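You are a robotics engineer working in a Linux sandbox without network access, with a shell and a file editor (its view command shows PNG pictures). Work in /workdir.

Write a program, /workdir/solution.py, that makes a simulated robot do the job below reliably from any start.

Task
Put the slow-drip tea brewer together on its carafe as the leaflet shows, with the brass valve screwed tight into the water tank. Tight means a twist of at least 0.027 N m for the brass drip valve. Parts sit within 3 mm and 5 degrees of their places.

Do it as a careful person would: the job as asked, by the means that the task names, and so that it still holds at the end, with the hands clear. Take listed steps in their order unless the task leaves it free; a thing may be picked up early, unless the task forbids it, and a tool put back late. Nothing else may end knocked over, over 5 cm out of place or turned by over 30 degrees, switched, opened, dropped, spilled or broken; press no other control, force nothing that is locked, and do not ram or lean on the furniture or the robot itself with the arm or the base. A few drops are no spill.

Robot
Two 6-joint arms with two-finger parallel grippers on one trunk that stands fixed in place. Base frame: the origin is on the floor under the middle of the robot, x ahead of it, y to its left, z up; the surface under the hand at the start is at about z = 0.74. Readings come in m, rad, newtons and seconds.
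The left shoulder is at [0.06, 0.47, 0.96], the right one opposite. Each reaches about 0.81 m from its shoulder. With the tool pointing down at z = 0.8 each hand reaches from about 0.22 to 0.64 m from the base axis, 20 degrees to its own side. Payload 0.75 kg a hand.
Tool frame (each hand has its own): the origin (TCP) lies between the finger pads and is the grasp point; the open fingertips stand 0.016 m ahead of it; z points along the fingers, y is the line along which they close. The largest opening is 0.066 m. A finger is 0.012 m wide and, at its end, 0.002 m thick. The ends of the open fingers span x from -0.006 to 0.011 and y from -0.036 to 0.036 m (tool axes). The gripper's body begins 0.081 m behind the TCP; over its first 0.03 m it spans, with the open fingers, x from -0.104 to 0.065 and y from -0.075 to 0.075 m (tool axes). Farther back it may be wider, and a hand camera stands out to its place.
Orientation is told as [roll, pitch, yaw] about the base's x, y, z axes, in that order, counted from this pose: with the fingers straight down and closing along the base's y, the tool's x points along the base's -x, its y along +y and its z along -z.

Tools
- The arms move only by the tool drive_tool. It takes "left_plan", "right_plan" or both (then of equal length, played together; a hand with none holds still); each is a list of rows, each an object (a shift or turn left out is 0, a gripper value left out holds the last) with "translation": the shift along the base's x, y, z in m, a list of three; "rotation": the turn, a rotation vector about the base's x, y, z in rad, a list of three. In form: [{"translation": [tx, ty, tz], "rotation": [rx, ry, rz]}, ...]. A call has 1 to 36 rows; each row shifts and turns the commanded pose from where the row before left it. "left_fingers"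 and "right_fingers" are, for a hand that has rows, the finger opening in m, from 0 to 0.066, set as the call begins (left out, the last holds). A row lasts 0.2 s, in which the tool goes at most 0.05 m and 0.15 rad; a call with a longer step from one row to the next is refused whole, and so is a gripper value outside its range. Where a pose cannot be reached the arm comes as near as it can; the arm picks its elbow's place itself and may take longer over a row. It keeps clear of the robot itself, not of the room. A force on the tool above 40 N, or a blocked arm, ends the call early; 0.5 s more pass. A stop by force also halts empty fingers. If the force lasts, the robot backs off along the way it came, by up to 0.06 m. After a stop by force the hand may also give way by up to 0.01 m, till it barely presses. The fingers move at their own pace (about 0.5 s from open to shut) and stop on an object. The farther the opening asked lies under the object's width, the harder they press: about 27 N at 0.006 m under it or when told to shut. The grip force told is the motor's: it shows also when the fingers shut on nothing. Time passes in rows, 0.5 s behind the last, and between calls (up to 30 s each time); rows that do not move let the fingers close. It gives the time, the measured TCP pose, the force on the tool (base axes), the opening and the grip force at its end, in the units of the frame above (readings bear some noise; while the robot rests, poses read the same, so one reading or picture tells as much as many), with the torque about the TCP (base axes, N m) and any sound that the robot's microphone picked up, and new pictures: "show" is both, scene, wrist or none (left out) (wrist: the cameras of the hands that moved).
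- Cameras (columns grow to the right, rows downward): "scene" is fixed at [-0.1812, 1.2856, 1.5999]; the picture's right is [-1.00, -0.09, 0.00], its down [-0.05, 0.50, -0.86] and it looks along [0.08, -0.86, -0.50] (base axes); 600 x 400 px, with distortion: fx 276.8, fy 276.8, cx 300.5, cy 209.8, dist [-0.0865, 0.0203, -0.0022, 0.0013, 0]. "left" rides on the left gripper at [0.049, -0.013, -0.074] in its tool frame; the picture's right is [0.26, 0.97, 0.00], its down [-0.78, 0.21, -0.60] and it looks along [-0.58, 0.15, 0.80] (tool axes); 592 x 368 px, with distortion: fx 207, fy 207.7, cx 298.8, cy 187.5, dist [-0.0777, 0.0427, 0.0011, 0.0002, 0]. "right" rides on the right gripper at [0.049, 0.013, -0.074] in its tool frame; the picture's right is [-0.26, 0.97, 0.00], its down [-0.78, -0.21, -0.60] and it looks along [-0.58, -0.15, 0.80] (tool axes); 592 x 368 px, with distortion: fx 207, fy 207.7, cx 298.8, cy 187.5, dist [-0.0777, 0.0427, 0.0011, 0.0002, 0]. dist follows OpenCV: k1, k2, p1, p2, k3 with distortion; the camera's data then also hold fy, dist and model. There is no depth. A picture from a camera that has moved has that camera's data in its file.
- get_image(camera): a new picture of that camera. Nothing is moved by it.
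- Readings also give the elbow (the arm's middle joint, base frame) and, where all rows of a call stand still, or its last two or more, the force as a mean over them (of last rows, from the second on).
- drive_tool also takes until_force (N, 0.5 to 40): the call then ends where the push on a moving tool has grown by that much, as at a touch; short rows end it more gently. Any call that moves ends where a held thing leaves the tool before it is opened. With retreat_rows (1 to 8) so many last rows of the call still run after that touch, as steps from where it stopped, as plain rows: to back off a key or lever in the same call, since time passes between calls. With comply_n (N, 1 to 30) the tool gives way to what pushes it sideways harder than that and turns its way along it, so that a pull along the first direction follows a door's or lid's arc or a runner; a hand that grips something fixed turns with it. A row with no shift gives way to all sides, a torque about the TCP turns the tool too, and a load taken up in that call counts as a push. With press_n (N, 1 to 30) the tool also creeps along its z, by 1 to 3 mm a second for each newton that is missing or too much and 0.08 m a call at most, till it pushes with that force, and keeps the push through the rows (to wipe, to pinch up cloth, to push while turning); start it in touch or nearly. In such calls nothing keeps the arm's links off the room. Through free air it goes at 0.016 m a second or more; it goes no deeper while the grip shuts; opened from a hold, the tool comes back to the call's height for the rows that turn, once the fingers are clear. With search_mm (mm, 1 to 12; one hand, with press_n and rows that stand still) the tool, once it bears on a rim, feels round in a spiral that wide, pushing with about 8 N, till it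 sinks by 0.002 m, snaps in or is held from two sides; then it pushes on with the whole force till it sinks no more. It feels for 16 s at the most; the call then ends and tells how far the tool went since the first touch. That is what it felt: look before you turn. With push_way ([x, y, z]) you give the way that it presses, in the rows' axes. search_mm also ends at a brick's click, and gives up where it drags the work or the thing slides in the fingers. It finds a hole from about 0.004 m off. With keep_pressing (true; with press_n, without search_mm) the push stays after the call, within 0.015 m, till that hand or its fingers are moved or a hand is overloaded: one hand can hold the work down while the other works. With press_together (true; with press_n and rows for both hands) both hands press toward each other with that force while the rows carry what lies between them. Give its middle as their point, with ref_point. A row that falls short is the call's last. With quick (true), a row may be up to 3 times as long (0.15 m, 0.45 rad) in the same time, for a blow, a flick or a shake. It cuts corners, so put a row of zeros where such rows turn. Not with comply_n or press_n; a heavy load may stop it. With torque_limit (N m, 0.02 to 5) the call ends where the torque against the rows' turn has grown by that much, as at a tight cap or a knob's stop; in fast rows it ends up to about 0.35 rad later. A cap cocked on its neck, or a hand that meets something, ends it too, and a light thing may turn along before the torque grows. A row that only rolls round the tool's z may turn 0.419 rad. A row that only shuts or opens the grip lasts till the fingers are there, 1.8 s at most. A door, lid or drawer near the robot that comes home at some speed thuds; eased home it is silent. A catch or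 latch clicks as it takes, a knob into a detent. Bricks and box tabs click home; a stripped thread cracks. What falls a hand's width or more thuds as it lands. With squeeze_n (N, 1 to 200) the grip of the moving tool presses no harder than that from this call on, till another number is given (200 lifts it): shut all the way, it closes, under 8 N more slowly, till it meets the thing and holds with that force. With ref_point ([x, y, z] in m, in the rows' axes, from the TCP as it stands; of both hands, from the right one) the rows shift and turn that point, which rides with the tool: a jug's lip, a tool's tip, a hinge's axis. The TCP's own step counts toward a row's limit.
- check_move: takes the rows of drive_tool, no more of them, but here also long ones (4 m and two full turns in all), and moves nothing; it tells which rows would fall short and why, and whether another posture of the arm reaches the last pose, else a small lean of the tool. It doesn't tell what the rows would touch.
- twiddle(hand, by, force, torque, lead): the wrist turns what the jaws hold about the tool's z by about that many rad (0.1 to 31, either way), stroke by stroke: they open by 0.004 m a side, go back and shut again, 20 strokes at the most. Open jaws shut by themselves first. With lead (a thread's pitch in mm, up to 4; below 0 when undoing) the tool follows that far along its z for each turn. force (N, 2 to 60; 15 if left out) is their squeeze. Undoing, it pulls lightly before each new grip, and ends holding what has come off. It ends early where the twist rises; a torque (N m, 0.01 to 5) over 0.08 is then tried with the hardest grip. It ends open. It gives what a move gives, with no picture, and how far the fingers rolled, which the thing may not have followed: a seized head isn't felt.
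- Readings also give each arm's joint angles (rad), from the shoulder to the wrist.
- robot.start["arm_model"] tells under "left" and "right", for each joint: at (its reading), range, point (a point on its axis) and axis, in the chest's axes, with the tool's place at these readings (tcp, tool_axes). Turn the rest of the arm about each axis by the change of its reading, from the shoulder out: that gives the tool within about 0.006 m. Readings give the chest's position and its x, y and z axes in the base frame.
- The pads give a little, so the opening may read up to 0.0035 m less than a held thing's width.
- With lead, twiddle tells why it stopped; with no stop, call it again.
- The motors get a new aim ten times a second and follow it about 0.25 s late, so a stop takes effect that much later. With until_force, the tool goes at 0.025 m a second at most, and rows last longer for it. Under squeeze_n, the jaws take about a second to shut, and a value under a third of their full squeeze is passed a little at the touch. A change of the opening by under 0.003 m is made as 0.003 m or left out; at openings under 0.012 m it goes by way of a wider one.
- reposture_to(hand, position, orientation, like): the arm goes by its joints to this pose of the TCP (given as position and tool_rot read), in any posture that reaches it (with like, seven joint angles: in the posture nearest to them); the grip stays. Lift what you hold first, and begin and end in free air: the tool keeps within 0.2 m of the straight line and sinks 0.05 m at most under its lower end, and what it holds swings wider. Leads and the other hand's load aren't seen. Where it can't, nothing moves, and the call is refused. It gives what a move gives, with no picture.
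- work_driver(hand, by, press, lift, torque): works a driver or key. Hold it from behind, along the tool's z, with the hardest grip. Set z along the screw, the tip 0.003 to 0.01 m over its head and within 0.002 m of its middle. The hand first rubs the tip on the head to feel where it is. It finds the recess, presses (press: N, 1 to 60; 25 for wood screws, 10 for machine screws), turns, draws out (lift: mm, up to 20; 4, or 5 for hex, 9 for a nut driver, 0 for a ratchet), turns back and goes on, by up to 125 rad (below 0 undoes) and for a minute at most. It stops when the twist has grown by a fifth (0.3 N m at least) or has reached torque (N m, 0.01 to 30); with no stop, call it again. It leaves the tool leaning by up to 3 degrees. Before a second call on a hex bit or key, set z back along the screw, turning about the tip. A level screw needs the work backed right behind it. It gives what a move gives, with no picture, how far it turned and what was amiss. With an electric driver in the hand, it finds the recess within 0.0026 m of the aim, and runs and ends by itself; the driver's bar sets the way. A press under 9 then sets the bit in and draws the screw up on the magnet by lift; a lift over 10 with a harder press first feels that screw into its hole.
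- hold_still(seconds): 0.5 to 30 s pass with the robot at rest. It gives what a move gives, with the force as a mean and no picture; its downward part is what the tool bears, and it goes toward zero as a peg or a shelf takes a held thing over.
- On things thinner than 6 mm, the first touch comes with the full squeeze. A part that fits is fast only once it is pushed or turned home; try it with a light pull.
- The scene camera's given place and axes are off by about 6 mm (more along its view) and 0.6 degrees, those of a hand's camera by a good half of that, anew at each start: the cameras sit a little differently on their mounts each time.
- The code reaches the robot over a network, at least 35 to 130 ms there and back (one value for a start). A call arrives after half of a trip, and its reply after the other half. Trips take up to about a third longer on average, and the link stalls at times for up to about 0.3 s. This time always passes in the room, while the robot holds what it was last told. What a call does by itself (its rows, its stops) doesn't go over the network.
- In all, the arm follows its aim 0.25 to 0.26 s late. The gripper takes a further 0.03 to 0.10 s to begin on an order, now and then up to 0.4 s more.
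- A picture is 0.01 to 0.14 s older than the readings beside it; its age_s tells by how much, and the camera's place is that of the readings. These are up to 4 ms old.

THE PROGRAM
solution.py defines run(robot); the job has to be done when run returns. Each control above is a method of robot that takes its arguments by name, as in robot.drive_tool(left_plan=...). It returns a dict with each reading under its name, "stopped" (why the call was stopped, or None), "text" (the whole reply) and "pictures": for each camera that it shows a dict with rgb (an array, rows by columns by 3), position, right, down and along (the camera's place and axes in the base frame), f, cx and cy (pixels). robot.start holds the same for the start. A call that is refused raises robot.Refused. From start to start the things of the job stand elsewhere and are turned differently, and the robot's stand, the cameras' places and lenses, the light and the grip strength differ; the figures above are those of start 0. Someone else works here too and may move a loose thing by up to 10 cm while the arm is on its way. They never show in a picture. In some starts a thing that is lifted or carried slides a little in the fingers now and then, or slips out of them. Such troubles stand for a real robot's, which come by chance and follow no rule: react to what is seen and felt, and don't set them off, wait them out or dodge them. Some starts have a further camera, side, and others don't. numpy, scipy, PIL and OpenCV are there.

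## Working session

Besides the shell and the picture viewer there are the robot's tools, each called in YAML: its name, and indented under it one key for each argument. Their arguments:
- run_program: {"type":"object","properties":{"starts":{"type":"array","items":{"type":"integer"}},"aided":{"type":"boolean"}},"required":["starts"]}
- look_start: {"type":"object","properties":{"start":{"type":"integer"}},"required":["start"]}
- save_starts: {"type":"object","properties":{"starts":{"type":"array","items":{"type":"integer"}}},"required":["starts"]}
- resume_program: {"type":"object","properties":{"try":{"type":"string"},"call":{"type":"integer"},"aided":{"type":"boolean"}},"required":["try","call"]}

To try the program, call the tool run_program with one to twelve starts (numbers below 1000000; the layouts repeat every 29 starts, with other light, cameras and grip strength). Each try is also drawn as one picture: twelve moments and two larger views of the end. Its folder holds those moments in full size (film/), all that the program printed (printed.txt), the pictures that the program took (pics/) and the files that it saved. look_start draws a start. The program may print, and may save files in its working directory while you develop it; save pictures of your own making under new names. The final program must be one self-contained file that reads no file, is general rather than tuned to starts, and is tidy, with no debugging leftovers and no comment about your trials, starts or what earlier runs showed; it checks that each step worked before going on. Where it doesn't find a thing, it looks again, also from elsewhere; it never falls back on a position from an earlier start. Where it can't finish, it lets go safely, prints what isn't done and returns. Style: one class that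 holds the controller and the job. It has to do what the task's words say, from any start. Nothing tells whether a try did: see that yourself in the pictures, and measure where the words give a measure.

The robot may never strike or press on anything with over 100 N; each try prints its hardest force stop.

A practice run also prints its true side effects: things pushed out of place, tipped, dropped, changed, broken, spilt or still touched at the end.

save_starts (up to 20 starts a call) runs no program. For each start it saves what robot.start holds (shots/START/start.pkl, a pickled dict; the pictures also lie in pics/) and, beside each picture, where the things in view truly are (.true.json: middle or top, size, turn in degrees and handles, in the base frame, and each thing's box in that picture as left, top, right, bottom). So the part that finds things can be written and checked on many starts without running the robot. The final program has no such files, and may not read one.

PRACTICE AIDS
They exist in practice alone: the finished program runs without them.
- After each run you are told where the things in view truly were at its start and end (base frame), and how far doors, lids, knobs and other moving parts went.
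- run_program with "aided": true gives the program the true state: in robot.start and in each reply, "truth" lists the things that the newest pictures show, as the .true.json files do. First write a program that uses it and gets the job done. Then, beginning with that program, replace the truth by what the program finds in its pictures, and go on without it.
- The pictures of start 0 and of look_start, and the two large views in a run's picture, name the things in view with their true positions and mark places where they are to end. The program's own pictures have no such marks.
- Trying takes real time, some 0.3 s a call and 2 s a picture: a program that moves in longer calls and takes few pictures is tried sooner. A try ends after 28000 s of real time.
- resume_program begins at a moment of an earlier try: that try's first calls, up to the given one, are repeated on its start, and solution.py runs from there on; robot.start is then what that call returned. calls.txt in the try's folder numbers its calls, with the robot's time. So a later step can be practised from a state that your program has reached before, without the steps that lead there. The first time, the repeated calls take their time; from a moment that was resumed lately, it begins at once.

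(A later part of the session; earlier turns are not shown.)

View /workdir/runs/060_start2026/film.png

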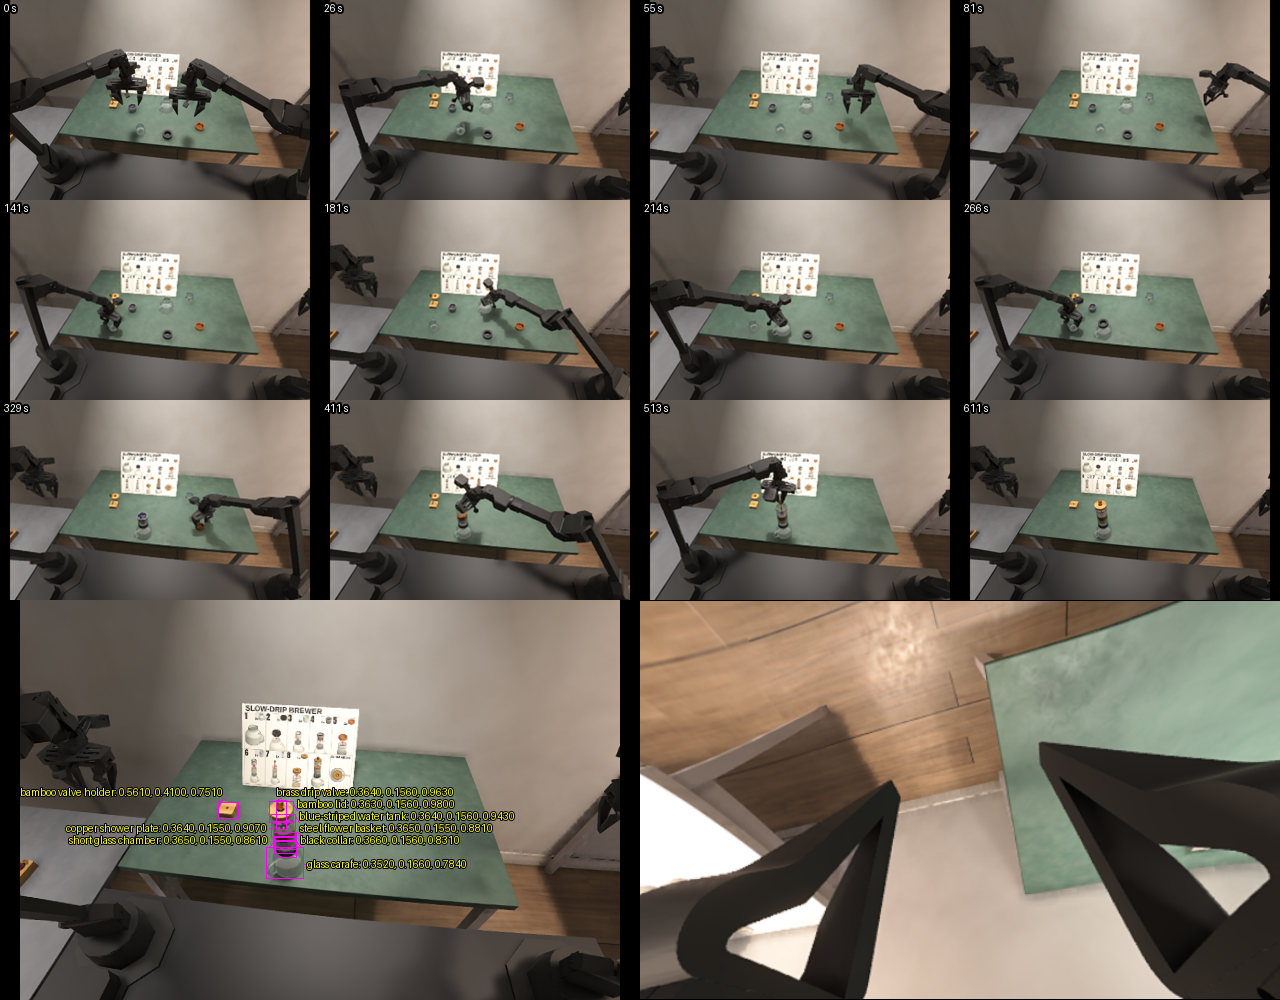

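```bash
cd /workdir; ls; ls src; wc -l src/* solution.py; cat mk.sh; ls runs | tail -20
```

```text
dev
lay.py
mk.sh
pics
runs
shots
solution.py
solution_050.py.bak
solution_056.py.bak
solution_060.py.bak
src
src_033
src_040
src_047
src_050
src_056
src_060
start0
a_head.py
b_move.py
c_see.py
d_fit.py
e_find.py
f_plan.py
g_job.py
   265 src/a_head.py
   153 src/b_move.py
    69 src/c_see.py
   200 src/d_fit.py
   251 src/e_find.py
   251 src/f_plan.py
   371 src/g_job.py
  1560 solution.py
  3120 total
#!/bin/sh
cd /workdir; cat src/[a-y]_*.py $1 > solution.py; python -c "compile(open('solution.py').read(),'s','exec')"; python -m pyflakes solution.py 2>/dev/null | head; wc -l solution.py
059_start180
059_start181
059_start182
059_start183
059_start184
059_start185
059_start188
059_start2015
060_start2024
060_start2025
060_start2026
060_start2027
060_start2028
060_start2029
060_start2030
060_start2031
060_start2032
060_start2033
060_start2034
060_start2035
```

```bash
cd /workdir; ls runs/060_start2026; cat runs/060_start2026/printed.txt; sed -n 95,115p runs/060_start2026/calls.txt | cut -c1-400
```

```text
calls.txt
film
film.png
pics
printed.txt
solution.py
the right hand is stopped on its way; trying again
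The brewer is put together and its valve is tight.
95 154.0 s drive_tool
96 154.1 s get_image
97 155.5 s drive_tool
98 156.3 s drive_tool
99 156.4 s get_image
100 157.8 s drive_tool
101 158.6 s drive_tool
102 160.5 s drive_tool
103 162.2 s drive_tool
104 163.2 s drive_tool
105 164.1 s reposture_to
106 165.7 s drive_tool
107 166.5 s reposture_to
108 168.3 s drive_tool
109 169.1 s reposture_to
110 170.7 s drive_tool
111 171.5 s drive_tool
112 171.6 s get_image
113 172.8 s drive_tool
114 174.0 s drive_tool
115 174.8 s drive_tool
```

```bash
cd /workdir; cat src/a_head.py src/b_move.py
```

```text
"""Stacks the slow-drip tea brewer on its carafe and screws the valve in.

Lengths are in metres and angles in radians, except in the tables marked mm.
A pose is a pair (position, rotation matrix) in the base frame.
"""
from collections import Counter
from types import SimpleNamespace

import cv2
import numpy as np
from numpy.linalg import norm
from scipy.optimize import least_squares, linear_sum_assignment
from scipy.spatial.transform import Rotation

MM = 0.001
UP = np.array([0.0, 0.0, 1.0])
TABLE = 0.74

# The arms.
HANDS = ("left", "right")
SHOULDER = {"left": np.array([0.06, 0.47, 0.96]), "right": np.array([0.06, -0.47, 0.96])}
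UPPER_ARM, ELBOW_OFFSET, FOREARM, WRIST = 0.3, 0.0595, 0.3, 0.1998
FINGERS_DOWN = np.diag([-1.0, 1.0, -1.0])
OPEN = 0.066
FRICTION_BAND = np.array([2.7, 19, 7.7, 2.1, 3.3, 2.3]) * 1e-3     # how far each joint trails its aim
STIFFNESS = np.array([200, 280])                            # of shoulder and elbow, N m / rad

# Outline of a finger near its tip (mm, tool frame, y from the inner face).
FINGER_EDGES = (((-2.1, 0.1, 13.2), (-17.2, 4.3, -27.7), 24),
                ((6.3, 0.0, 15.4), (1.2, -0.1, 15.2), 5),
                ((13.7, 13.7, -11.6), (8.8, 2.9, 13.2), 20))
FINGER_HULL = ((-1.1, 0, 15.3), (8.2, 0, 15.4), (8.2, 1.7, 15.4), (-24, 6, -46), (-20, 6, -75),
               (17.4, 21.7, -30), (26, 6, -46), (26, 30, -46), (24, 32, -68))
# Points on the hand for keeping it clear (mm, tool frame, one side; fingers from the inner face).
FINGER_POINTS = ((-1, 2, 15), (8, 2, 15), (-7, 9, 0), (11, 9, 0), (-13, 15, -15), (14, 15, -15),
                 (-18, 22, -30), (17, 22, -30), (-24, 30, -46), (28, 30, -46), (28, 4, -46),
                 (-24, 42, -65), (28, 42, -65))
BODY_POINTS = ((-45, 75, -81), (0, 75, -81), (35, 75, -81), (-45, 75, -111), (35, 75, -111),
               (-60, 45, -81), (-104, 35, -81), (-104, 0, -81), (-70, 0, -81), (-104, 35, -130),
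               (45, 45, -81), (65, 32, -74), (65, 0, -74), (65, 32, -115), (65, 0, -115),
               (40, 30, -150), (40, 30, -190), (0, 45, -150), (0, 45, -190), (-40, 30, -170))
MOUNT_DOUBT = np.array([0.004, 0.004, 0.006, 0.005, 0.005, 0.005])

# The hand cameras: place (mm) and turn (degrees about x, y, z) in the tool frame.
CAMERA = {"left": ((48.5, -13, -74), (-36.66, 0, 75.15)),
          "right": ((48.5, 13, -74), (-36.66, 0, 104.85))}
PINCH = np.array([3, 0, 9]) * MM      # the middle of the pads near the fingertips

# The parts in the leaflet's order (mm from the foot): the radius that is gripped, the
# height of the grip, the whole height, and how far the foot sinks into the part below.
PARTS = {"carafe": (26.5, 85, 88, 0), "collar": (29, 20, 26, 10), "chamber": (28, 44, 58, 12),
         "basket": (28, 42, 46, 32), "plate": (28, 17.5, 21, 7), "tank": (28, 56, 70, 10),
         "valve": (8, 93, 104, 0), "lid": (29, 16, 19, 7)}
# How the parts look (mm). Walls are (radius, bottom, top), circles (radius, height, the half
# that shows). Two weights follow: for any edge there, and for the tint's rise outward across it.
NEAR, WHOLE, FAR = 1, 0, -1
GLASS = ("carafe", "chamber", "tank")
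PALE, GREY, RED, YELLOW = (0.5, -0.8, 0.5), (0.5, -1, 0.5), (1, -0.7, -0.3), (0.5, 0.5, -1)
TINTS = {"plate": RED, "lid": RED, "valve": YELLOW}
WALLS = {
    "carafe": ((27.6, 77, 88, 0.4, -0.4), (44.7, 8, 45, 0.5, 0)),
    "collar": ((28.9, 11, 25.3, 0.8, 0),),
    "chamber": ((27.9, 12.5, 58, 0.6, 0), (15, 0, 13.5, 0, 0)),
    "basket": ((28, 32, 46, 0.6, -0.3), (22.7, 1, 33, 0.3, 0)),
    "plate": ((28, 7, 21, 0.5, -0.7),),
    "tank": ((28.2, 10.5, 70, 0.6, 0), (19, 0, 11.5, 0, 0)),
    "valve": ((8, 85, 103, 0.6, -0.6), (2.5, 15, 84, 0.2, -0.5), (8, 11, 13, 0.4, -0.6)),
    "lid": ((29, 7, 18.5, 0.6, -0.6),)}
CIRCLES = {
    "carafe": ((27.6, 88, WHOLE, 0.5, -0.6), (24.4, 87.7, WHOLE, 0.6, 0.6), (41.4, 4.3, FAR, 0.5, -0.5),
               (43.5, -0.5, NEAR, 0.5, -0.3)),
    "collar": ((28.9, 25.3, WHOLE, 1, 0), (28.7, 10.7, NEAR, 0.7, 0.2), (19.2, 26, WHOLE, 0.3, 0.1),
               (17.3, 24.3, WHOLE, 0.6, 0.4), (17.3, 0.5, FAR, 0.7, 0)),
    "chamber": ((27.7, 57.8, WHOLE, 0.5, -0.5), (25, 56.9, WHOLE, 0.5, 0.6), (25.1, 16.1, FAR, 0.5, -0.6),
                (11.9, 15.7, WHOLE, 0.5, 0.6), (28.1, 12.6, NEAR, 0.6, -0.4)),
    "basket": ((28, 46, WHOLE, 0.6, -0.5), (23.6, 45, WHOLE, 0.7, 0.5), (28, 31.8, NEAR, 0.7, 0)),
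    "plate": ((28, 21.1, FAR, 0.6, -0.6), (28, 21.2, NEAR, 0.7, -0.3), (27.9, 6.4, NEAR, 0.4, -0.7),
              (23.4, 21.1, WHOLE, 0.5, -0.2), (21.9, 19.3, WHOLE, 0.5, -0.5), (21.7, 4.3, FAR, 0.5, 0.4)),
    "tank": ((28, 70.1, WHOLE, 0.5, -0.5), (25.2, 69.3, WHOLE, 0.5, 0.5), (28.6, 49.9, WHOLE, 0.8, 0),
             (28.5, 53.9, WHOLE, 0.8, 0), (25.5, 13.1, FAR, 0.5, -0.5), (8.6, 13.5, WHOLE, 0.6, 0.5),
             (28.3, 10.1, NEAR, 0.6, -0.4)),
    "valve": ((6.6, 103.7, FAR, 0.5, -0.8), (6.5, 104.6, NEAR, 0.4, -0.2), (7.2, 84, NEAR, 0.4, -0.6),
              (8, 11.3, WHOLE, 0.4, -0.7)),
    "lid": ((29, 18.2, FAR, 0.6, -0.6), (29, 18.6, NEAR, 0.7, -0.3), (28.9, 7.2, NEAR, 0.5, -0.6),
            (9.6, 19.1, WHOLE, 1, 0), (9.1, 3.6, FAR, 0.4, 0.3))}
STRIPE = 52         # the height of the tank's blue stripe (mm)
# Colours against the table's (log red / green, log blue / green, log green): mean and spread.
COLOURS = {"table": ((0, 0, -0.3), (0.04, 0.035, 1)), "glass": ((0.09, 0.07, 0.05), (0.04, 0.035, 0.4)),
           "black": ((0.15, 0.1, -0.9), (0.05, 0.05, 0.55)), "flowers": ((0.17, 0.4, -0.8), (0.08, 0.18, 0.7)),
           "copper": ((0.6, -0.35, -0.3), (0.2, 0.2, 0.6)), "bamboo": ((0.25, -0.2, 0.1), (0.14, 0.15, 0.45)),
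           "brass": ((0.3, -0.6, -0.3), (0.15, 0.25, 0.7)), "steel": ((0.15, 0.09, 0), (0.04, 0.04, 0.45))}
# What shows of each part from above: a ring of one colour (inner and outer radius, height; mm).
PATCHES = {"carafe": ("glass", 0, 39, 4), "collar": ("black", 17, 28, 22), "chamber": ("glass", 12, 26, 14),
           "basket": ("flowers", 0, 19, 36), "plate": ("copper", 0, 26, 16), "tank": ("glass", 10, 26, 12),
           "valve": ("bamboo", 9, 26, 10), "lid": ("bamboo", 11, 27, 18)}
# The same for parts that can topple, with the patch's distance from the foot, and the
# ways in which they then rest: the tilt, and the foot's height above the table (mm).
TOPPLED_PATCHES = {"chamber": ("glass", 0, 24, 30, 32), "basket": ("steel", 0, 21, 27, 26),
                   "tank": ("glass", 0, 26, 32, 36), "valve": ("brass", 0, 6, 9, 93)}
RESTS = {"chamber": ((0.75, 10.5), (1.57, 28)), "basket": ((1.41, 22.4),),
         "tank": ((0.84, 14), (1.57, 28)), "valve": ((1.57, 8),)}
# The least match that counts as seeing a part.
LEAST_MATCH = {"carafe": 0.42, "collar": 0.55, "chamber": 0.42, "basket": 0.55, "plate": 0.55, "tank": 0.42,
               "valve": 0.6, "lid": 0.7}
LEAST_TOPPLED_MATCH = 0.42
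# Where the left hand looks first (the right one mirrors it): x, y, z, lean and swerve.
SURVEY = ((0.3, 0.3, 1.02, -0.3, -1), (0.33, 0.28, 1.0, -0.3, 0), (0.38, 0.2, 0.97, -0.3, 0.5),
          (0.32, 0.12, 1.0, -0.25, 0), (0.33, -0.02, 0.97, 0.15, 0.3), (0.4, 0.12, 0.95, 0.3, -0.5),
          (0.48, 0.1, 0.97, 0.15, 0), (0.54, 0.3, 1.02, -0.1, 1), (0.52, 0.28, 0.99, -0.1, 0),
          (0.47, 0.4, 0.97, 0, -0.6))
PARKING = {"left": np.array([0.3, 0.55, 1.08]), "right": np.array([0.3, -0.55, 1.08])}
FIVE_WAYS = [0, 1, 2, 0, 1]         # a round part shifts along three axes and turns about two
CELL = 0.005
GROUND = np.stack(np.meshgrid(np.arange(0.12, 0.9, CELL), np.arange(-0.6, 0.7, CELL), [0], indexing="ij"), -1)[:, :, 0]
VALVE_SEAT = 174.5          # the valve's foot where its thread takes hold (mm)
# How far above its seat a part clears the tower, and where it first could touch it (mm).
RISE = {"collar": 28, "chamber": 30, "basket": 48, "plate": 25, "tank": 28, "valve": 78, "lid": 58}
ENTRY = {"collar": 10, "chamber": 12, "basket": 32, "plate": 7, "tank": 10, "valve": 8, "lid": 45}
CARAFE_BELLY = 0.045
CARAFE_SWEEP = 0.078        # the carafe's radius with its handle, whichever way that points
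WHOLE_PLAY = 0.009          # the farthest that the tank can stand off the carafe's axis
STANDOFF = 0.05             # how far the hand stands back along its fingers to look at a part
STROKE = 2.5                # the wrist turns the valve from minus this angle to plus it
TWIST = 0.045               # N m; well over what counts as tight
LEANS = (0, 0.15, 0.3, 0.42, 0.54, 0.64, 0.74)
TOPPLED_LEANS = np.round(np.arange(-2.1, 2.2, 0.1), 1)
JOINT_RANGE = np.array([[-2, -1.2, 0.55, -1.2, 0.25, -2.7], [2, 1.2, 2.6, 1.2, 2.1, 2.7]])


def turn(vector):
    return Rotation.from_rotvec(vector).as_matrix()


def turn_between(a, b):
    return Rotation.from_matrix(b @ a.T).as_rotvec()


def about(axis, angle):
    i, j = (axis + 1) % 3, (axis + 2) % 3
    matrix = np.zeros(np.shape(angle) + (3, 3))
    matrix[..., axis, axis] = 1
    matrix[..., i, i] = matrix[..., j, j] = np.cos(angle)
    matrix[..., j, i], matrix[..., i, j] = np.sin(angle), -np.sin(angle)
    return matrix


def about_y(angle):
    return about(1, angle)


def about_z(angle):
    return about(2, angle)


def unit(vectors):
    return vectors / (norm(vectors, axis=-1, keepdims=True) + 1e-12)


def attitude(heading, lean=0.0, roll=0.0):
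    """The tool's rotation with the fingers leaning from straight down toward a heading."""
    return about_z(heading) @ about_y(-lean) @ FINGERS_DOWN @ about_z(roll)


def heading_to(hand, point):
    x, y = point[:2] - SHOULDER[hand][:2]
    return np.arctan2(y, x)


def forward(hand, q):
    """The tool's pose at the joint angles q, for one set of angles or for many."""
    upper = about_z(q[..., 0]) @ about_y(q[..., 1])
    fore = upper @ about_y(q[..., 2])
    tool = fore @ about_z(q[..., 3]) @ about_y(q[..., 4]) @ about_z(q[..., 5])
    wrist = SHOULDER[hand] + upper @ [ELBOW_OFFSET, 0, UPPER_ARM] + FOREARM * fore[..., 2]
    return wrist + WRIST * tool[..., 2], tool


def inverse(hand, position, rotation):
    """The joint angles (elbow up) for poses; out of reach the elbow comes out straight."""
    upper, offset = np.hypot(UPPER_ARM, ELBOW_OFFSET), np.arctan2(ELBOW_OFFSET, UPPER_ARM)
    x, y, z = np.moveaxis(position - WRIST * rotation[..., 2] - SHOULDER[hand], -1, 0)
    cosine = (x * x + y * y + z * z - upper ** 2 - FOREARM ** 2) / (2 * upper * FOREARM)
    bend = np.arccos(np.clip(cosine, -1, 1))
    waist = np.arctan2(y, x)
    lift = np.arctan2(np.hypot(x, y), z) - offset
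    lift = lift - np.arctan2(FOREARM * np.sin(bend), upper + FOREARM * np.cos(bend))
    m = about_y(-lift - bend - offset) @ about_z(-waist) @ rotation
    return np.stack([waist, lift, bend + offset, np.arctan2(m[..., 1, 2], m[..., 0, 2]),
                     np.arccos(np.clip(m[..., 2, 2], -1, 1)), np.arctan2(m[..., 2, 1], -m[..., 2, 0])], -1)


def project(view, points):
    """Pixels of points in a view; what the camera cannot see lands outside the picture."""
    local = (points - view.position) @ view.axes
    depth = np.maximum(local[..., 2], 0.002)
    x, y = local[..., 0] / depth, local[..., 1] / depth
    k1, k2, p1, p2, k3 = view.dist
    r2 = np.minimum(x * x + y * y, 3.2)
    scale = 1 + r2 * (k1 + r2 * (k2 + r2 * k3))
    u = x * scale + 2 * p1 * x * y + p2 * (r2 + 2 * x * x)
    v = y * scale + p1 * (r2 + 2 * y * y) + 2 * p2 * x * y
    return np.stack([u, v], -1) * view.focal + view.centre


def project_edges(view, points, tangents):
    """Pixels of points on edges, and the edges' normals in the picture."""
    pixels = project(view, points)
    along = unit(project(view, points + 1e-4 * tangents) - pixels)
    return pixels, along[..., ::-1] * [-1, 1]


def sample(image, pixels):
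    """The image's values between its pixels, and zero outside it."""
    flat = pixels.reshape(-1, 2).astype(np.float32)
    count = len(flat)
    flat = np.vstack([flat, np.zeros((1024 - count % 1024, 2), np.float32)]).reshape(-1, 1024, 2)
    values = cv2.remap(image, flat, None, cv2.INTER_LINEAR)
    return values.reshape(flat.size // 2, -1)[:count].reshape(pixels.shape[:-1] + image.shape[2:])


def lattice(*axes):
    return np.stack(np.meshgrid(*axes, indexing="ij"), -1).reshape(-1, len(axes))


def circle(centre, radius, count=16):
    angles = np.arange(count) * 2 * np.pi / count
    return centre + radius * np.c_[np.cos(angles), np.sin(angles), 0 * angles]


def posed(name, foot, axis=UP):
    return SimpleNamespace(name=name, foot=foot, axis=axis)


def swivel(axis, onto):
    """The least rotation that takes one direction onto another."""
    return turn(unit(np.cross(axis, onto)) * np.arccos(np.clip(axis @ onto, -1, 1)))


def slanted(yaw, tilt):
    """The axis of a part that has toppled toward yaw."""
    return about_z(yaw) @ about_y(tilt) @ UP


def on_tower(body):
    return body.foot[2] > TABLE + 0.05


def rise(body):
    """How far a part is lifted before it goes sideways."""
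    return RISE[body.name] * MM if on_tower(body) else 0.03


def opening(body):
    """How wide the fingers are as they come for a part; a fallen valve may lie close to its holder."""
    return 0.03 if body.name == "valve" and body.axis[2] < 1 else OPEN


class Mishap(Exception):
    """A step went wrong, and another try may put it right."""


class Trouble(Exception):
    """The job cannot go on."""


class Brewer:
    """The controller of both arms and the job."""

    def __init__(self, robot):
        self.robot = robot
        self.now = robot.start
        self.arms = {hand: self.new_arm(hand) for hand in HANDS}
        self.feet = {}              # where each part stands, as far as is known
        self.toppled = {}           # the axes of those that do not stand upright
        self.missing = set(PARTS)   # the parts that have to be looked for
        self.built = []             # the parts that are in the tower
        self.tight = False
        self.drift = np.zeros(2)    # how far the tower's top is off the carafe's axis
        self.plumb = {}             # where each hand finds that axis, and the look from above
        self.tries = Counter()      # how often each grip has been used
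        self.berth = CARAFE_SWEEP   # how far the hands keep from the carafe's axis
        self.site = self.holder = self.margins = self.outlooks = None

    def new_arm(self, hand):
        return SimpleNamespace(
            aim=self.reading(hand),             # the commanded pose
            offsets=np.zeros(6),                # true joint angles less the read ones
            mount=np.zeros(6),                  # shift and turn of the camera on the hand
            trail=np.zeros((6, 2)),             # per joint: sag and friction beyond the usual
            doubt=np.array([np.diag([0.003, 0.15 * band]) ** 2 for band in FRICTION_BAND]),
            way=np.zeros(6),                    # the way that each joint last went
            load=None, lean=0,                  # the held part in the tool frame, and its grip
            anchored=False)

    # ------------------------------------------------------------------ moving

    def reading(self, hand):
        rotation = Rotation.from_euler("xyz", self.now[hand + "_tool_rot"]).as_matrix()
        return np.array(self.now[hand + "_position"]), rotation @ FINGERS_DOWN

    def joints(self, hand):
        return inverse(hand, *self.reading(hand)) + self.arms[hand].offsets

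    def pose(self, hand):
        return forward(hand, self.joints(hand))

    def gap(self, hand):
        return self.now[hand + "_finger_gap"]

    def drive(self, hand, aims, fingers=None, **options):
        """Sends the commanded pose through these poses, one row each."""
        arm, rows = self.arms[hand], []
        position, rotation = arm.aim
        for next_position, next_rotation in aims:
            shift, spin = next_position - position, turn_between(rotation, next_rotation)
            parts = int(max(norm(shift) / 0.048, norm(spin) / 0.145)) + 1
            shift, spin = np.round(shift / parts, 4), np.round(spin / parts, 3)
            rows += [{"translation": list(shift), "rotation": list(spin)}] * parts
            position, rotation = position + parts * shift, turn(parts * spin) @ rotation
        arm.aim = position, rotation
        if fingers is not None:
            options[hand + "_fingers"] = fingers
        for first in range(0, len(rows), 36):
            self.now = self.robot.drive_tool(**{hand + "_plan": rows[first:first + 36]}, **options)
            if self.now["stopped"] or any("out of reach" in key for key in self.now):
                for side, each in self.arms.items():
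                    each.aim, each.way, each.anchored = self.reading(side), np.zeros(6), False
                return False
        return True

    def trail(self, hand, q):
        """How far the joints' aims must lead them at q: (sag, friction band)."""
        reach = ELBOW_OFFSET * np.cos(q[1]) + UPPER_ARM * np.sin(q[1]) + FOREARM * np.sin(q[1] + q[2])
        sag = np.array([0, 2 - 56 * reach, -7, 0, -5.3 * np.sin(q[1] + q[2] + q[4]), 0]) * 1e-3
        band = FRICTION_BAND * [1, 0.4 + 1.5 * reach, 1, 1, 1, 1]
        return np.array([sag, band]) + self.arms[hand].trail.T

    def anchor(self, hand):
        """Makes the commanded pose known by giving it outright; only in free air."""
        arm, q = self.arms[hand], inverse(hand, *self.reading(hand))
        position, rotation = forward(hand, q + self.trail(hand, q)[0])
        position = np.round(position, 4)
        angles = np.round(Rotation.from_matrix(rotation @ FINGERS_DOWN).as_euler("xyz"), 3)
        self.now = self.robot.reposture_to(hand=hand, position=list(position), orientation=list(angles),
                                           like=list(self.now[hand + "_joint angles"]))
        arm.aim = position, Rotation.from_euler("xyz", angles).as_matrix() @ FINGERS_DOWN
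        arm.way, arm.anchored = np.zeros(6), True

    def follow(self, hand, path, learn=True, **options):
        """Leads the joints along a path, aiming ahead of each by its sag and friction."""
        arm, aims = self.arms[hand], []
        start = last = self.joints(hand)
        run = np.zeros(6)
        for q in path:
            sag, band = self.trail(hand, q)
            way = np.where(abs(q - last) > 0.001, np.sign(q - last), arm.way)
            if (abs(way - arm.way) * band).max() > 0.012 and not aims:
                aims.append(last + sag + (arm.way + 0.75 * (way - arm.way)) * band)
            run = np.where(way == arm.way, run, 0) + abs(q - last)
            aims.append(q + sag + way * band)
            arm.way, last = way, q
        done = self.drive(hand, [forward(hand, q - arm.offsets) for q in aims], **options)
        if done and learn:
            self.learn_trail(arm, last - self.joints(hand), run, norm((last - start)[:3]))
        return done

    def learn_trail(self, arm, missed, run, travel):
        """One Kalman step per joint on its sag and its friction band."""
        for j in np.flatnonzero(run > 0.001):
            arm.doubt[j] += np.diag([0.0005 + 0.004 * min(travel, 1), 0.0002]) ** 2
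            weights = np.array([1.0, arm.way[j]])
            gain = arm.doubt[j] @ weights / (weights @ arm.doubt[j] @ weights + 0.0035 ** 2)
            arm.trail[j] += gain * np.clip(missed[j], -0.008, 0.008)
            arm.doubt[j] -= np.outer(gain, weights @ arm.doubt[j])

    def line(self, hand, position, rotation, step=0.015, **options):
        """Moves the tool straight to a pose."""
        start, axes = self.pose(hand)
        spin = turn_between(axes, rotation)
        count = int(max(norm(position - start) / step, norm(spin) / 0.1)) + 1
        path = [inverse(hand, start + t * (position - start), turn(t * spin) @ axes)
                for t in np.arange(1, count + 1) / count]
        return self.follow(hand, path, **options)

    def swing(self, hand, position, rotation):
        """Moves to a pose with all joints turning evenly."""
        start, end = self.joints(hand), inverse(hand, position, rotation)
        count = int(max(abs(end - start)[:3].max() / 0.07, abs(end - start).max() / 0.12)) + 1
        return self.follow(hand, np.linspace(start, end, count + 1)[1:])

    def settle(self, hand, position, rotation, point=np.zeros(3), across=0.9 * MM, height=2.5 * MM):
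        """Corrects until a point that rides with the tool is where the pose would put it."""
        for _ in range(5):
            at, axes = self.pose(hand)
            miss = at + axes @ point - position - rotation @ point
            if norm(miss[:2]) < across and abs(miss[2]) < height:
                return
            self.line(hand, position + UP * miss[2] * (abs(miss[2]) < height), rotation)

    def fingers(self, hand, opening):
        self.drive(hand, [self.arms[hand].aim] * 3, fingers=opening)
        return self.gap(hand)

    def bear(self, hand, force):
        """Makes the soft arm press straight down with about this force, or not at all."""
        arm, q = self.arms[hand], inverse(hand, *self.reading(hand))
        sag, band = self.trail(hand, q)
        levers = (forward(hand, q)[0][2] - forward(hand, q + 1e-4 * np.eye(6))[0][:, 2]) / 1e-4
        aim = q + sag
        aim[1:3] += force * levers[1:3] / STIFFNESS + [band[1] * (force > 0), 0]
        arm.way = np.zeros(6)
        self.drive(hand, zip(*forward(hand, np.linspace(inverse(hand, *arm.aim), aim, 3)[1:])))

    def roll(self, hand, angle, step, **options):
        """Turns the last joint alone to this angle."""
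        start = inverse(hand, *self.arms[hand].aim)
        path = np.linspace(start, np.r_[start[:5], angle], int(abs(angle - start[5]) / step) + 2)
        return self.drive(hand, zip(*forward(hand, path[1:])), **options)
```

```bash
cd /workdir; cat src/f_plan.py; cat dev/e19.py
```

```text
    # ------------------------------------------------------------------ planning

    @staticmethod
    def seat(name):
        """The height of a part's foot above the table once it is in the tower."""
        height = 0
        for below, (_, _, tall, sunk) in PARTS.items():
            if below == name:
                return (VALVE_SEAT if name == "valve" else height - sunk) * MM
            if below != "valve":
                height += tall - sunk

    def body(self, name):
        return posed(name, self.feet[name], self.toppled.get(name, UP))

    def place_in_tower(self, name, site):
        return posed(name, np.r_[site, TABLE + self.seat(name)])

    def obstacles(self, feet, but=None):
        """The parts as upright cylinders: x, y, radius and top."""
        cylinders = [(0, 0, 0, 0)]
        if self.holder is not None and (but != "valve" or but in self.toppled):
            cylinders.append((*self.holder[:2], 0.028 if but == "valve" else 0.036, TABLE + 0.022))
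        for name in set(feet) - {but}:
            foot, (radius, _, tall, _) = feet[name], np.array(PARTS[name]) * MM
            if name in self.toppled:
                spine = foot + np.linspace(0.3 * tall, 0.9 * tall, 4)[:, None] * self.toppled[name]
                cylinders += [(x, y, radius, z + radius) for x, y, z in spine]
            else:
                cylinders.append((*foot[:2], radius, foot[2] + tall))
            if name == "carafe":
                cylinders.append((*foot[:2], self.berth, foot[2] + 0.078))
        return np.array(cylinders)

    @staticmethod
    def slack(q):
        """How far joint angles are from the ends of their useful range."""
        return np.minimum(q - JOINT_RANGE[0], JOINT_RANGE[1] - q).min(-1)

    def clearance(self, hand, q, cylinders, load=None, gap=OPEN):
        """The least distance of the hand, the forearm and a held part from everything else."""
        side = np.vstack([np.array(FINGER_POINTS) * MM + [0, gap / 2, 0], np.array(BODY_POINTS) * MM])
        cloud = np.vstack([side, side * [1, -1, 1]])
        position, rotation = forward(hand, q)
        points = position[..., None, :] + cloud @ np.swapaxes(rotation, -1, -2)
        trunk = np.maximum(points[..., 0] - 0.16, points[..., 2] - 0.88)
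        table = (points[..., 2] - TABLE) * np.where(cloud[:, 2] > -0.05, 4, 1)     # the fingers may come closer
        room = np.minimum(trunk, table).min(-1)
        fore = (about_z(q[..., 0]) @ about_y(q[..., 1] + q[..., 2]))[..., None, :, 2]
        wrist = (position - WRIST * rotation[..., 2])[..., None, :]
        blobs = [(points, 0), (wrist - np.arange(0, 0.3, 0.04)[:, None] * fore - 0.04 * UP, 0.04)]
        if load is not None:
            radius, _, tall, _ = np.array(PARTS[load.name]) * MM
            axis = (rotation @ load.axis)[..., None, :]
            underside = (position + rotation @ load.foot)[..., None, :] + np.linspace(0, tall, 3)[:, None] * axis
            underside[..., 2] -= radius * norm(axis[..., :2], axis=-1)
            room = np.minimum(room, underside[..., 2].min(-1) - TABLE + 0.008)
            blobs.append((underside, CARAFE_SWEEP if load.name == "carafe" else radius))
        for centres, wide in blobs:
            apart = norm(centres[..., None, :2] - cylinders[:, :2], axis=-1) - cylinders[:, 2] - wide
            room = np.minimum(room, np.maximum(apart, centres[..., None, 2] - cylinders[:, 3]).min((-1, -2)))
        return room

    @staticmethod
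    def grip_pose(body, rotation):
        """The tool's pose for gripping a part. A standing valve is held on the wrist's own axis."""
        place = np.maximum(body.foot + body.axis * PARTS[body.name][1] * MM, [-np.inf, -np.inf, TABLE + 0.011])
        return place - rotation @ (PINCH * [body.name != "valve" or body.axis[2] < 1, 1, 1]), rotation

    @staticmethod
    def peep(goal, rotation):
        """The sidestep from above the tower that shows most of its top past the held part."""
        share = np.maximum(1 - np.arccos(-rotation[..., 2, 2:]) / 0.5, 0) * (on_tower(goal) and goal.name != "valve")
        return 0.035 * share * unit(np.cross(rotation[..., 1], UP))

    def best_grip(self, hand, lean, body, feet):
        """The best way to hold a part at a place, the fingers at this lean from its axis: (merit, rotation).

        The hand has to fit there, backed off along the fingers, and lifted."""
        upright = body.axis[2] == 1
        swerves = np.linspace(-0.75, 0.75, 11) if upright and 0 < lean < 0.75 else np.linspace(-np.pi, np.pi, 21)
        ahead = heading_to(hand, body.foot) if upright else np.arctan2(body.axis[1], body.axis[0])
        rotations = swivel(UP, body.axis) @ attitude(ahead + swerves, lean)
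        position, back = self.grip_pose(body, rotations)[0], -STANDOFF * rotations[..., 2]
        up = position + rise(body) * UP
        ways = [position, position + 0.5 * back, position + back, up, up + self.peep(body, rotations)]
        q = inverse(hand, np.array(ways), rotations)
        room = self.clearance(hand, q, self.obstacles(feet, body.name), gap=opening(body)).min(0)
        slack = self.slack(q).min(0)
        merit = np.minimum(room, 0.03) + 0.03 - 0.012 * np.arccos(np.clip(-rotations[:, 2, 2], -1, 1))
        merit -= 0.01 * abs(swerves) / swerves.max() if upright else 0.03 * abs(rotations[:, 2, 1])
        merit -= 0.04 * np.maximum(0.2 - slack, 0)
        merit *= (slack > 0) & (room > 0.006)
        return merit.max(), rotations[merit.argmax()]

    def grips(self, body, feet):
        """The ways to take a part where it is, the best first. One that has often failed counts less."""
        grips = []
        for hand in HANDS:
            for lean in TOPPLED_LEANS if body.axis[2] < 1 else LEANS[:1] if body.name == "valve" else LEANS:
                merit, rotation = self.best_grip(hand, lean, body, feet)
                if merit > 0:
                    trust = 0.7 ** max(self.tries[body.name, hand, lean] - 1, 0)
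                    grips.append(SimpleNamespace(hand=hand, lean=lean, merit=merit * trust, pick=rotation))
        return sorted(grips, key=lambda grip: -grip.merit)

    def plan_carry(self, grips, goal, feet):
        """The grip that serves best for setting a part down like this, or None."""
        low, high = (-np.pi, np.pi) if goal.axis[2] < 1 else (-0.95, 1.05)
        if on_tower(goal):
            low, high = (-1.25, 0.01) if goal.name == "valve" else (-0.01, 0.75)
        best = None
        for grip in grips:
            if low < grip.lean < high and grip.merit > (best.merit if best else 0):
                merit, rotation = self.best_grip(grip.hand, grip.lean, goal, feet)
                merit = min(merit, grip.merit) - 0.002 * abs(grip.lean)
                if merit > (best.merit if best else 0):
                    best = SimpleNamespace(**{**vars(grip), "merit": merit}, put=rotation, goal=goal)
        return best

    def route(self, hand, position, rotation):
        """The lowest clear joint path to a pose: up, across and down."""
        load = self.arms[hand].load
        cylinders = self.obstacles(self.feet, load.name if load else None)
        ends = [self.pose(hand), (position, rotation)]

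        def riser(end, height, reach):
            at, axes = end
            wrist = at + UP * max(height - at[2], 0) - WRIST * axes[:, 2] - SHOULDER[hand]
            wrist[:2] *= min(1, np.sqrt(max(reach ** 2 - wrist[2] ** 2, 0.04)) / norm(wrist[:2]))
            top = SHOULDER[hand] + wrist + WRIST * axes[:, 2]
            t = np.linspace(0, 1, int(norm(top - at) / 0.025) + 2)[:, None]
            return inverse(hand, at + (top - at) * np.where([0, 0, 1], t, t * t), axes)

        best = None
        for cost, height, reach in sorted((h + 0.8 * (0.595 - r), h, r) for h in np.arange(0.8, 1.2, 0.03)
                                          for r in (0.595, 0.55, 0.5, 0.45)):
            up, down = (riser(end, height, reach) for end in ends)
            turns = abs(down[-1] - up[-1])
            across = np.linspace(up[-1], down[-1], int(max(turns[:3].max() / 0.06, turns.max() / 0.12)) + 2)
            path = np.vstack([up, across[1:-1], down[::-1]])
            room = self.clearance(hand, path, cylinders, load)
            tool = forward(hand, path)[0]
            room = np.minimum(room, 0.62 + 0.45 * (tool[:, 2] - TABLE) - tool[:, 0] + (tool[:, 2] > 1.04))
            way = np.r_[0, np.cumsum(norm(np.diff(tool, axis=0), axis=1) + 0.05 * abs(np.diff(path[:, 5])))]
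            wanted = np.minimum(np.minimum(room[0] + 0.3 * way, room[-1] + 0.3 * (way[-1] - way)) - 0.004, 0.03)
            spare = min((room - wanted).min(), self.slack(path[1:]).min() + 0.08)
            if best is None or spare > best[0]:
                best = spare, path
            if spare >= 0:
                break
        if best[0] < -0.015:
            raise Mishap(f"there is no clear way for the {hand} hand")
        return best[1][1:]

    def travel(self, hand, position, rotation):
        """Goes to a pose by a clear way, and finds the way anew after a stop."""
        for _ in range(3):
            if not self.arms[hand].anchored:
                self.anchor(hand)
            arrived = self.follow(hand, self.route(hand, position, rotation))
            self.check_hold(hand)
            if arrived:
                return
        raise Mishap(f"the {hand} hand is stopped on its way")

    def plan_stacking(self, body, site):
        """A plan for bringing a part to a tower at this site once its turn comes, or None."""
        earlier = list(PARTS)[:list(PARTS).index(body.name)]
        feet = {**self.feet, **{name: self.place_in_tower(name, site).foot for name in earlier}}
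        return self.plan_carry(self.grips(body, feet), self.place_in_tower(body.name, site), feet)

    def in_the_way(self, site):
        """The loose parts that have to leave before a tower is built there, and the job's cost."""
        blockers, cost = [], 99 * (norm(self.holder[:2] - site) < 0.122)
        for name, foot in self.feet.items():
            apart = norm(foot[:2] - site)
            if name == "carafe" and apart < 0.001:
                continue
            plan = self.plan_stacking(self.body(name), site)
            if name != "carafe" and apart < (0.122 if plan else 0.17):
                blockers.append(name)
            cost += 1 + 20 * (0.04 - plan.merit) if plan and name not in blockers else 2.6 + 99 * (name == "valve")
        return blockers, cost

    def choose_site(self):
        """Where the tower will stand: the left hand must get above it, upright, with the valve."""
        left = SHOULDER["left"][:2]
        sites = [left + reach * np.array([np.cos(a), np.sin(a)])
                 for reach in (0.485, 0.44) for a in np.arange(-1.1, -0.2, 0.05)]
        sites = [site for site in sites if self.margin(site) > 0.065]
        if norm(self.feet["carafe"][:2] - left) < 0.49 or not sites:
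            sites.append(self.feet["carafe"][:2])
        return min(sites, key=lambda site: self.in_the_way(site)[1])

    def clear_spots(self, name):
        """The free places on the table, those first that are roomy and near the part."""
        others = [foot[:2] for other, foot in self.feet.items() if other != name] + [self.holder[:2]]
        spots = lattice(np.arange(0.25, 0.58, 0.025), np.arange(-0.33, 0.46, 0.025))
        room = norm(spots[:, None] - others, axis=-1).min(1)
        room = np.minimum(room, norm(spots - self.feet["carafe"][:2], axis=1) - 0.03 + (name == "carafe"))
        room = np.minimum(room, norm(spots - self.site, axis=1) - 0.06)
        price = norm(spots - self.feet[name][:2], axis=1) - 3 * np.minimum(room, 0.13)
        usable = (room > 0.09) & (self.margin(spots) > 0.06)
        return [np.r_[spots[i], TABLE] for i in np.argsort(price) if usable[i]]

    def standing_places(self, name):
        return [posed(name, foot) for foot in ([self.holder] if name == "valve" else self.clear_spots(name))]

    def lying_places(self, name):
        """Free places for a part on its side, with its top toward a shoulder."""
        places = []
        for spot in self.clear_spots(name) if name in RESTS else ():
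            (tilt, lift), hand = RESTS[name][-1], HANDS[int(spot[1] < 0)]
            axis = slanted(heading_to(hand, spot) + np.pi, tilt)
            places.append(posed(name, spot + (lift * UP - axis * [1, 1, 0] * PARTS[name][2] / 2) * MM, axis))
        return places

    def plan_onward(self, body):
        """A plan for the move after this: to the tower, or, for a wide part on its side, onto its foot."""
        if body.axis[2] == 1 or body.name == "valve":
            return self.plan_stacking(body, self.site)
        return self.plan_carry(self.grips(body, self.feet), posed(body.name, np.r_[body.foot[:2], TABLE]), self.feet)

    def plan_aside(self, name):
        """A plan that brings a part to a free place, if possible one from which it can go on, or None."""
        grips, plans = self.grips(self.body(name), self.feet), []
        standing = self.standing_places(name) if name != "valve" else []
        lying = self.lying_places(name) if name in self.toppled else []
        for goals in standing, lying:
            for plan in filter(None, (self.plan_carry(grips, goal, self.feet) for goal in goals)):
                onward = self.plan_onward(plan.goal)
                headway = onward.merit + min(plan.merit, 0.045) if onward else -norm(plan.goal.foot[:2] - self.site)
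                plans.append((headway - 0.0001 * len(plans), plan))
                if headway > 0.085 or len(plans) > 40 and max(row[0] for row in plans) > 0:
                    break
            if plans:
                return max(plans, key=lambda row: row[0])[1]
        return None

    def plan_detour(self, name):
        """A plan that moves a part aside, or else a neighbour that keeps the hands from it."""
        apart = {other: norm(foot[:2] - self.feet[name][:2]) for other, foot in self.feet.items()}
        for other in sorted(apart, key=apart.get):
            plan = apart[other] < 0.15 and other not in self.built and self.plan_aside(other)
            if plan:
                return plan
        if self.built and self.berth > CARAFE_BELLY:
            self.berth = CARAFE_BELLY
            raise Mishap(f"the {name} cannot be had without going close to the carafe")
        raise Trouble(f"the hands cannot get at the {name}")


# ---- development harness
import pickle,sys
np.set_printoptions(suppress=True,precision=1,linewidth=200)
NAMES={'glass carafe':'carafe','black collar':'collar','short glass chamber':'chamber','steel flower basket':'basket','copper shower plate':'plate','blue-striped water tank':'tank','bamboo lid':'lid','brass drip valve':'valve','bamboo valve holder':'holder'}
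def truthpos(r):
    o={}
    for t in r.get('truth',[]):
        if t['name'] in NAMES:
            n=NAMES[t['name']]; o[n]=np.array([t['centre'][0],t['centre'][1],t['foot_top_z'][0]])
            if n=='carafe': a=np.radians(t['yaw']); o[n]-=0.0165*np.array([np.cos(a),np.sin(a),0])
    return o
def say(*a): print(*a,file=open('say.txt','a'))
class Tap:
    def __init__(s,r): s.r=r; s.start=r.start; s.Refused=r.Refused; s.n=0
    def __getattr__(s,k):
        def f(**a):
            s.n+=1; s.last=getattr(s.r,k)(**a)
            odd=[str(v)[8:60] if kk=='stopped' else kk+' '+str(v) for kk,v in s.last.items() if 'reach' in kk or 'heard' in kk or (kk=='stopped' and v)]
            if odd: (say if 'torque' in odd[0] else print)('  call',s.n,k,odd)
            return s.last
        return f
Plain=Brewer
class Brewer(Plain):
    def __init__(s,r): Plain.__init__(s,Tap(r)); s.log=[]; s.raw={}; s.T={}; global B; B=s
    def look(s,h):
        f=sys._getframe(1); l=s.arms[h].load; n=f.f_locals.get('name',l.name if l else 'valve')
        tag={'take_aim':'aside','has_slid':'near','put':'back','sight_knob':'knob','seems_in':'down','brings_tank':'pull'}.get(f.f_code.co_name,f.f_code.co_name)
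        if tag=='knob': n='valve'
        if tag=='sight_axis': n='carafe'
        if tag!='survey': tag+=' '+str(n)
        v=Plain.look(s,h); r=s.robot.last; v.truth=truthpos(r); v.raw={NAMES.get(t['name']):t for t in r.get('truth',[])}; s.raw.update(v.raw); s.T.update(v.truth)
        s.log.append((tag,h,r,{k:x for k,x in s.now.items() if k not in('pictures','text','truth')},dict(call=s.robot.n,feet=dict(s.feet),built=list(s.built),load=l and SimpleNamespace(**vars(l)))))
        if tag!='survey': say(s.robot.n,'#%d'%(len(s.log)-1),tag,h,round(np.arccos(-v.tool[1][2,2]),2),s.gap(h),*[(m,t['centre'],t['foot_top_z'][0],t['tilt'],t['yaw']) for m,t in v.raw.items() if m==n or (s.built and m==s.top() and tag[:4] not in('pick','shut'))])
        return v
    def fit(s,v,body,*a):
        r=Plain.fit(s,v,body,*a); who=sys._getframe(1).f_code.co_name
        if who[:6]=='locate' and sys._getframe(2).f_code.co_name!='spot_toppled': say('      ',who,body.name,r and ('%.2f'%r.score,(r.foot-v.truth.get(body.name,0))*1e3,'tilt %.1f'%np.degrees(np.arccos(r.axis[2]))))
        return r
    def sight(s,v,n):
        r=Plain.sight(s,v,n); say('       sight',*[('%.2f'%x.score,x.foot*1e3,x.axis) for x in r]); return r
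    def stroke(s,h,force,angle,**k):
        s.P=[]; r=Plain.stroke(s,h,force,angle,**k); u=unit(s.site-SHOULDER[h][:2]); M=np.array([[*u,0],[-u[1],u[0],0],UP])*1e3
        say('      stroke',force,r,'Mz',s.Mz,'moves',*[M@(p-s.P[0]) for p in s.P[1:]]); return r
    def sight_knob(s,h,roll):
        r=Plain.sight_knob(s,h,roll)
        if s.T and not roll: say('   TRUE est',(s.feet['tank'][:2]-s.plumb.get('above',0))*1e3,(s.feet['tank'][:2]-s.plumb.get(h,0))*1e3,*[(s.T[m]-s.T['carafe'])[:2]*1e3 for m in s.built[1:]])
        return r
    def bear(s,h,f):
        s.Mz=(s.now[h+'_moment'][2],s.now[h+'_ft_force'][2])
        tip=lambda:s.pose(h)[0]+s.pose(h)[1][:,2]*0.009
        s.P.append(tip()); Plain.bear(s,h,f); s.P.append(tip())
    def carry(s,p):
        say('PLAN',p.goal.name,p.hand,p.lean,'%.3f'%p.merit,'from',s.body(p.goal.name).foot*1e3,s.body(p.goal.name).axis,'to',p.goal.foot*1e3,p.goal.axis); Plain.carry(s,p)
    def put(s,p):
        n=p.goal.name; Plain.put(s,p)
        if s.T and on_tower(p.goal): say('   OFF',n,'est',s.drift*1e3,*[(s.T[m]-s.T['carafe'])[:2]*1e3 for m in s.built[1:]+[n]])
_said=set()
def print(*a,**k):
    import builtins
    if k or str(a) not in _said: builtins.print(*a,**k)
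    _said.add(str(a))
_run=run
def run(robot):
    try:
        _run(robot)
        if B.T: B.robot.get_image(camera='scene'); T=truthpos(B.robot.last); print('aims',sum(l[0][:5]=='aside' for l in B.log),'off',*[((T[n]-T['carafe'])[:2]*1e3).round() for n in list(PARTS)[1:] if n in T and 'carafe' in T])
    finally: pickle.dump((B.log,{h:np.r_[a.offsets,a.mount] for h,a in B.arms.items()},robot.start),open('log.pkl','wb'))
```

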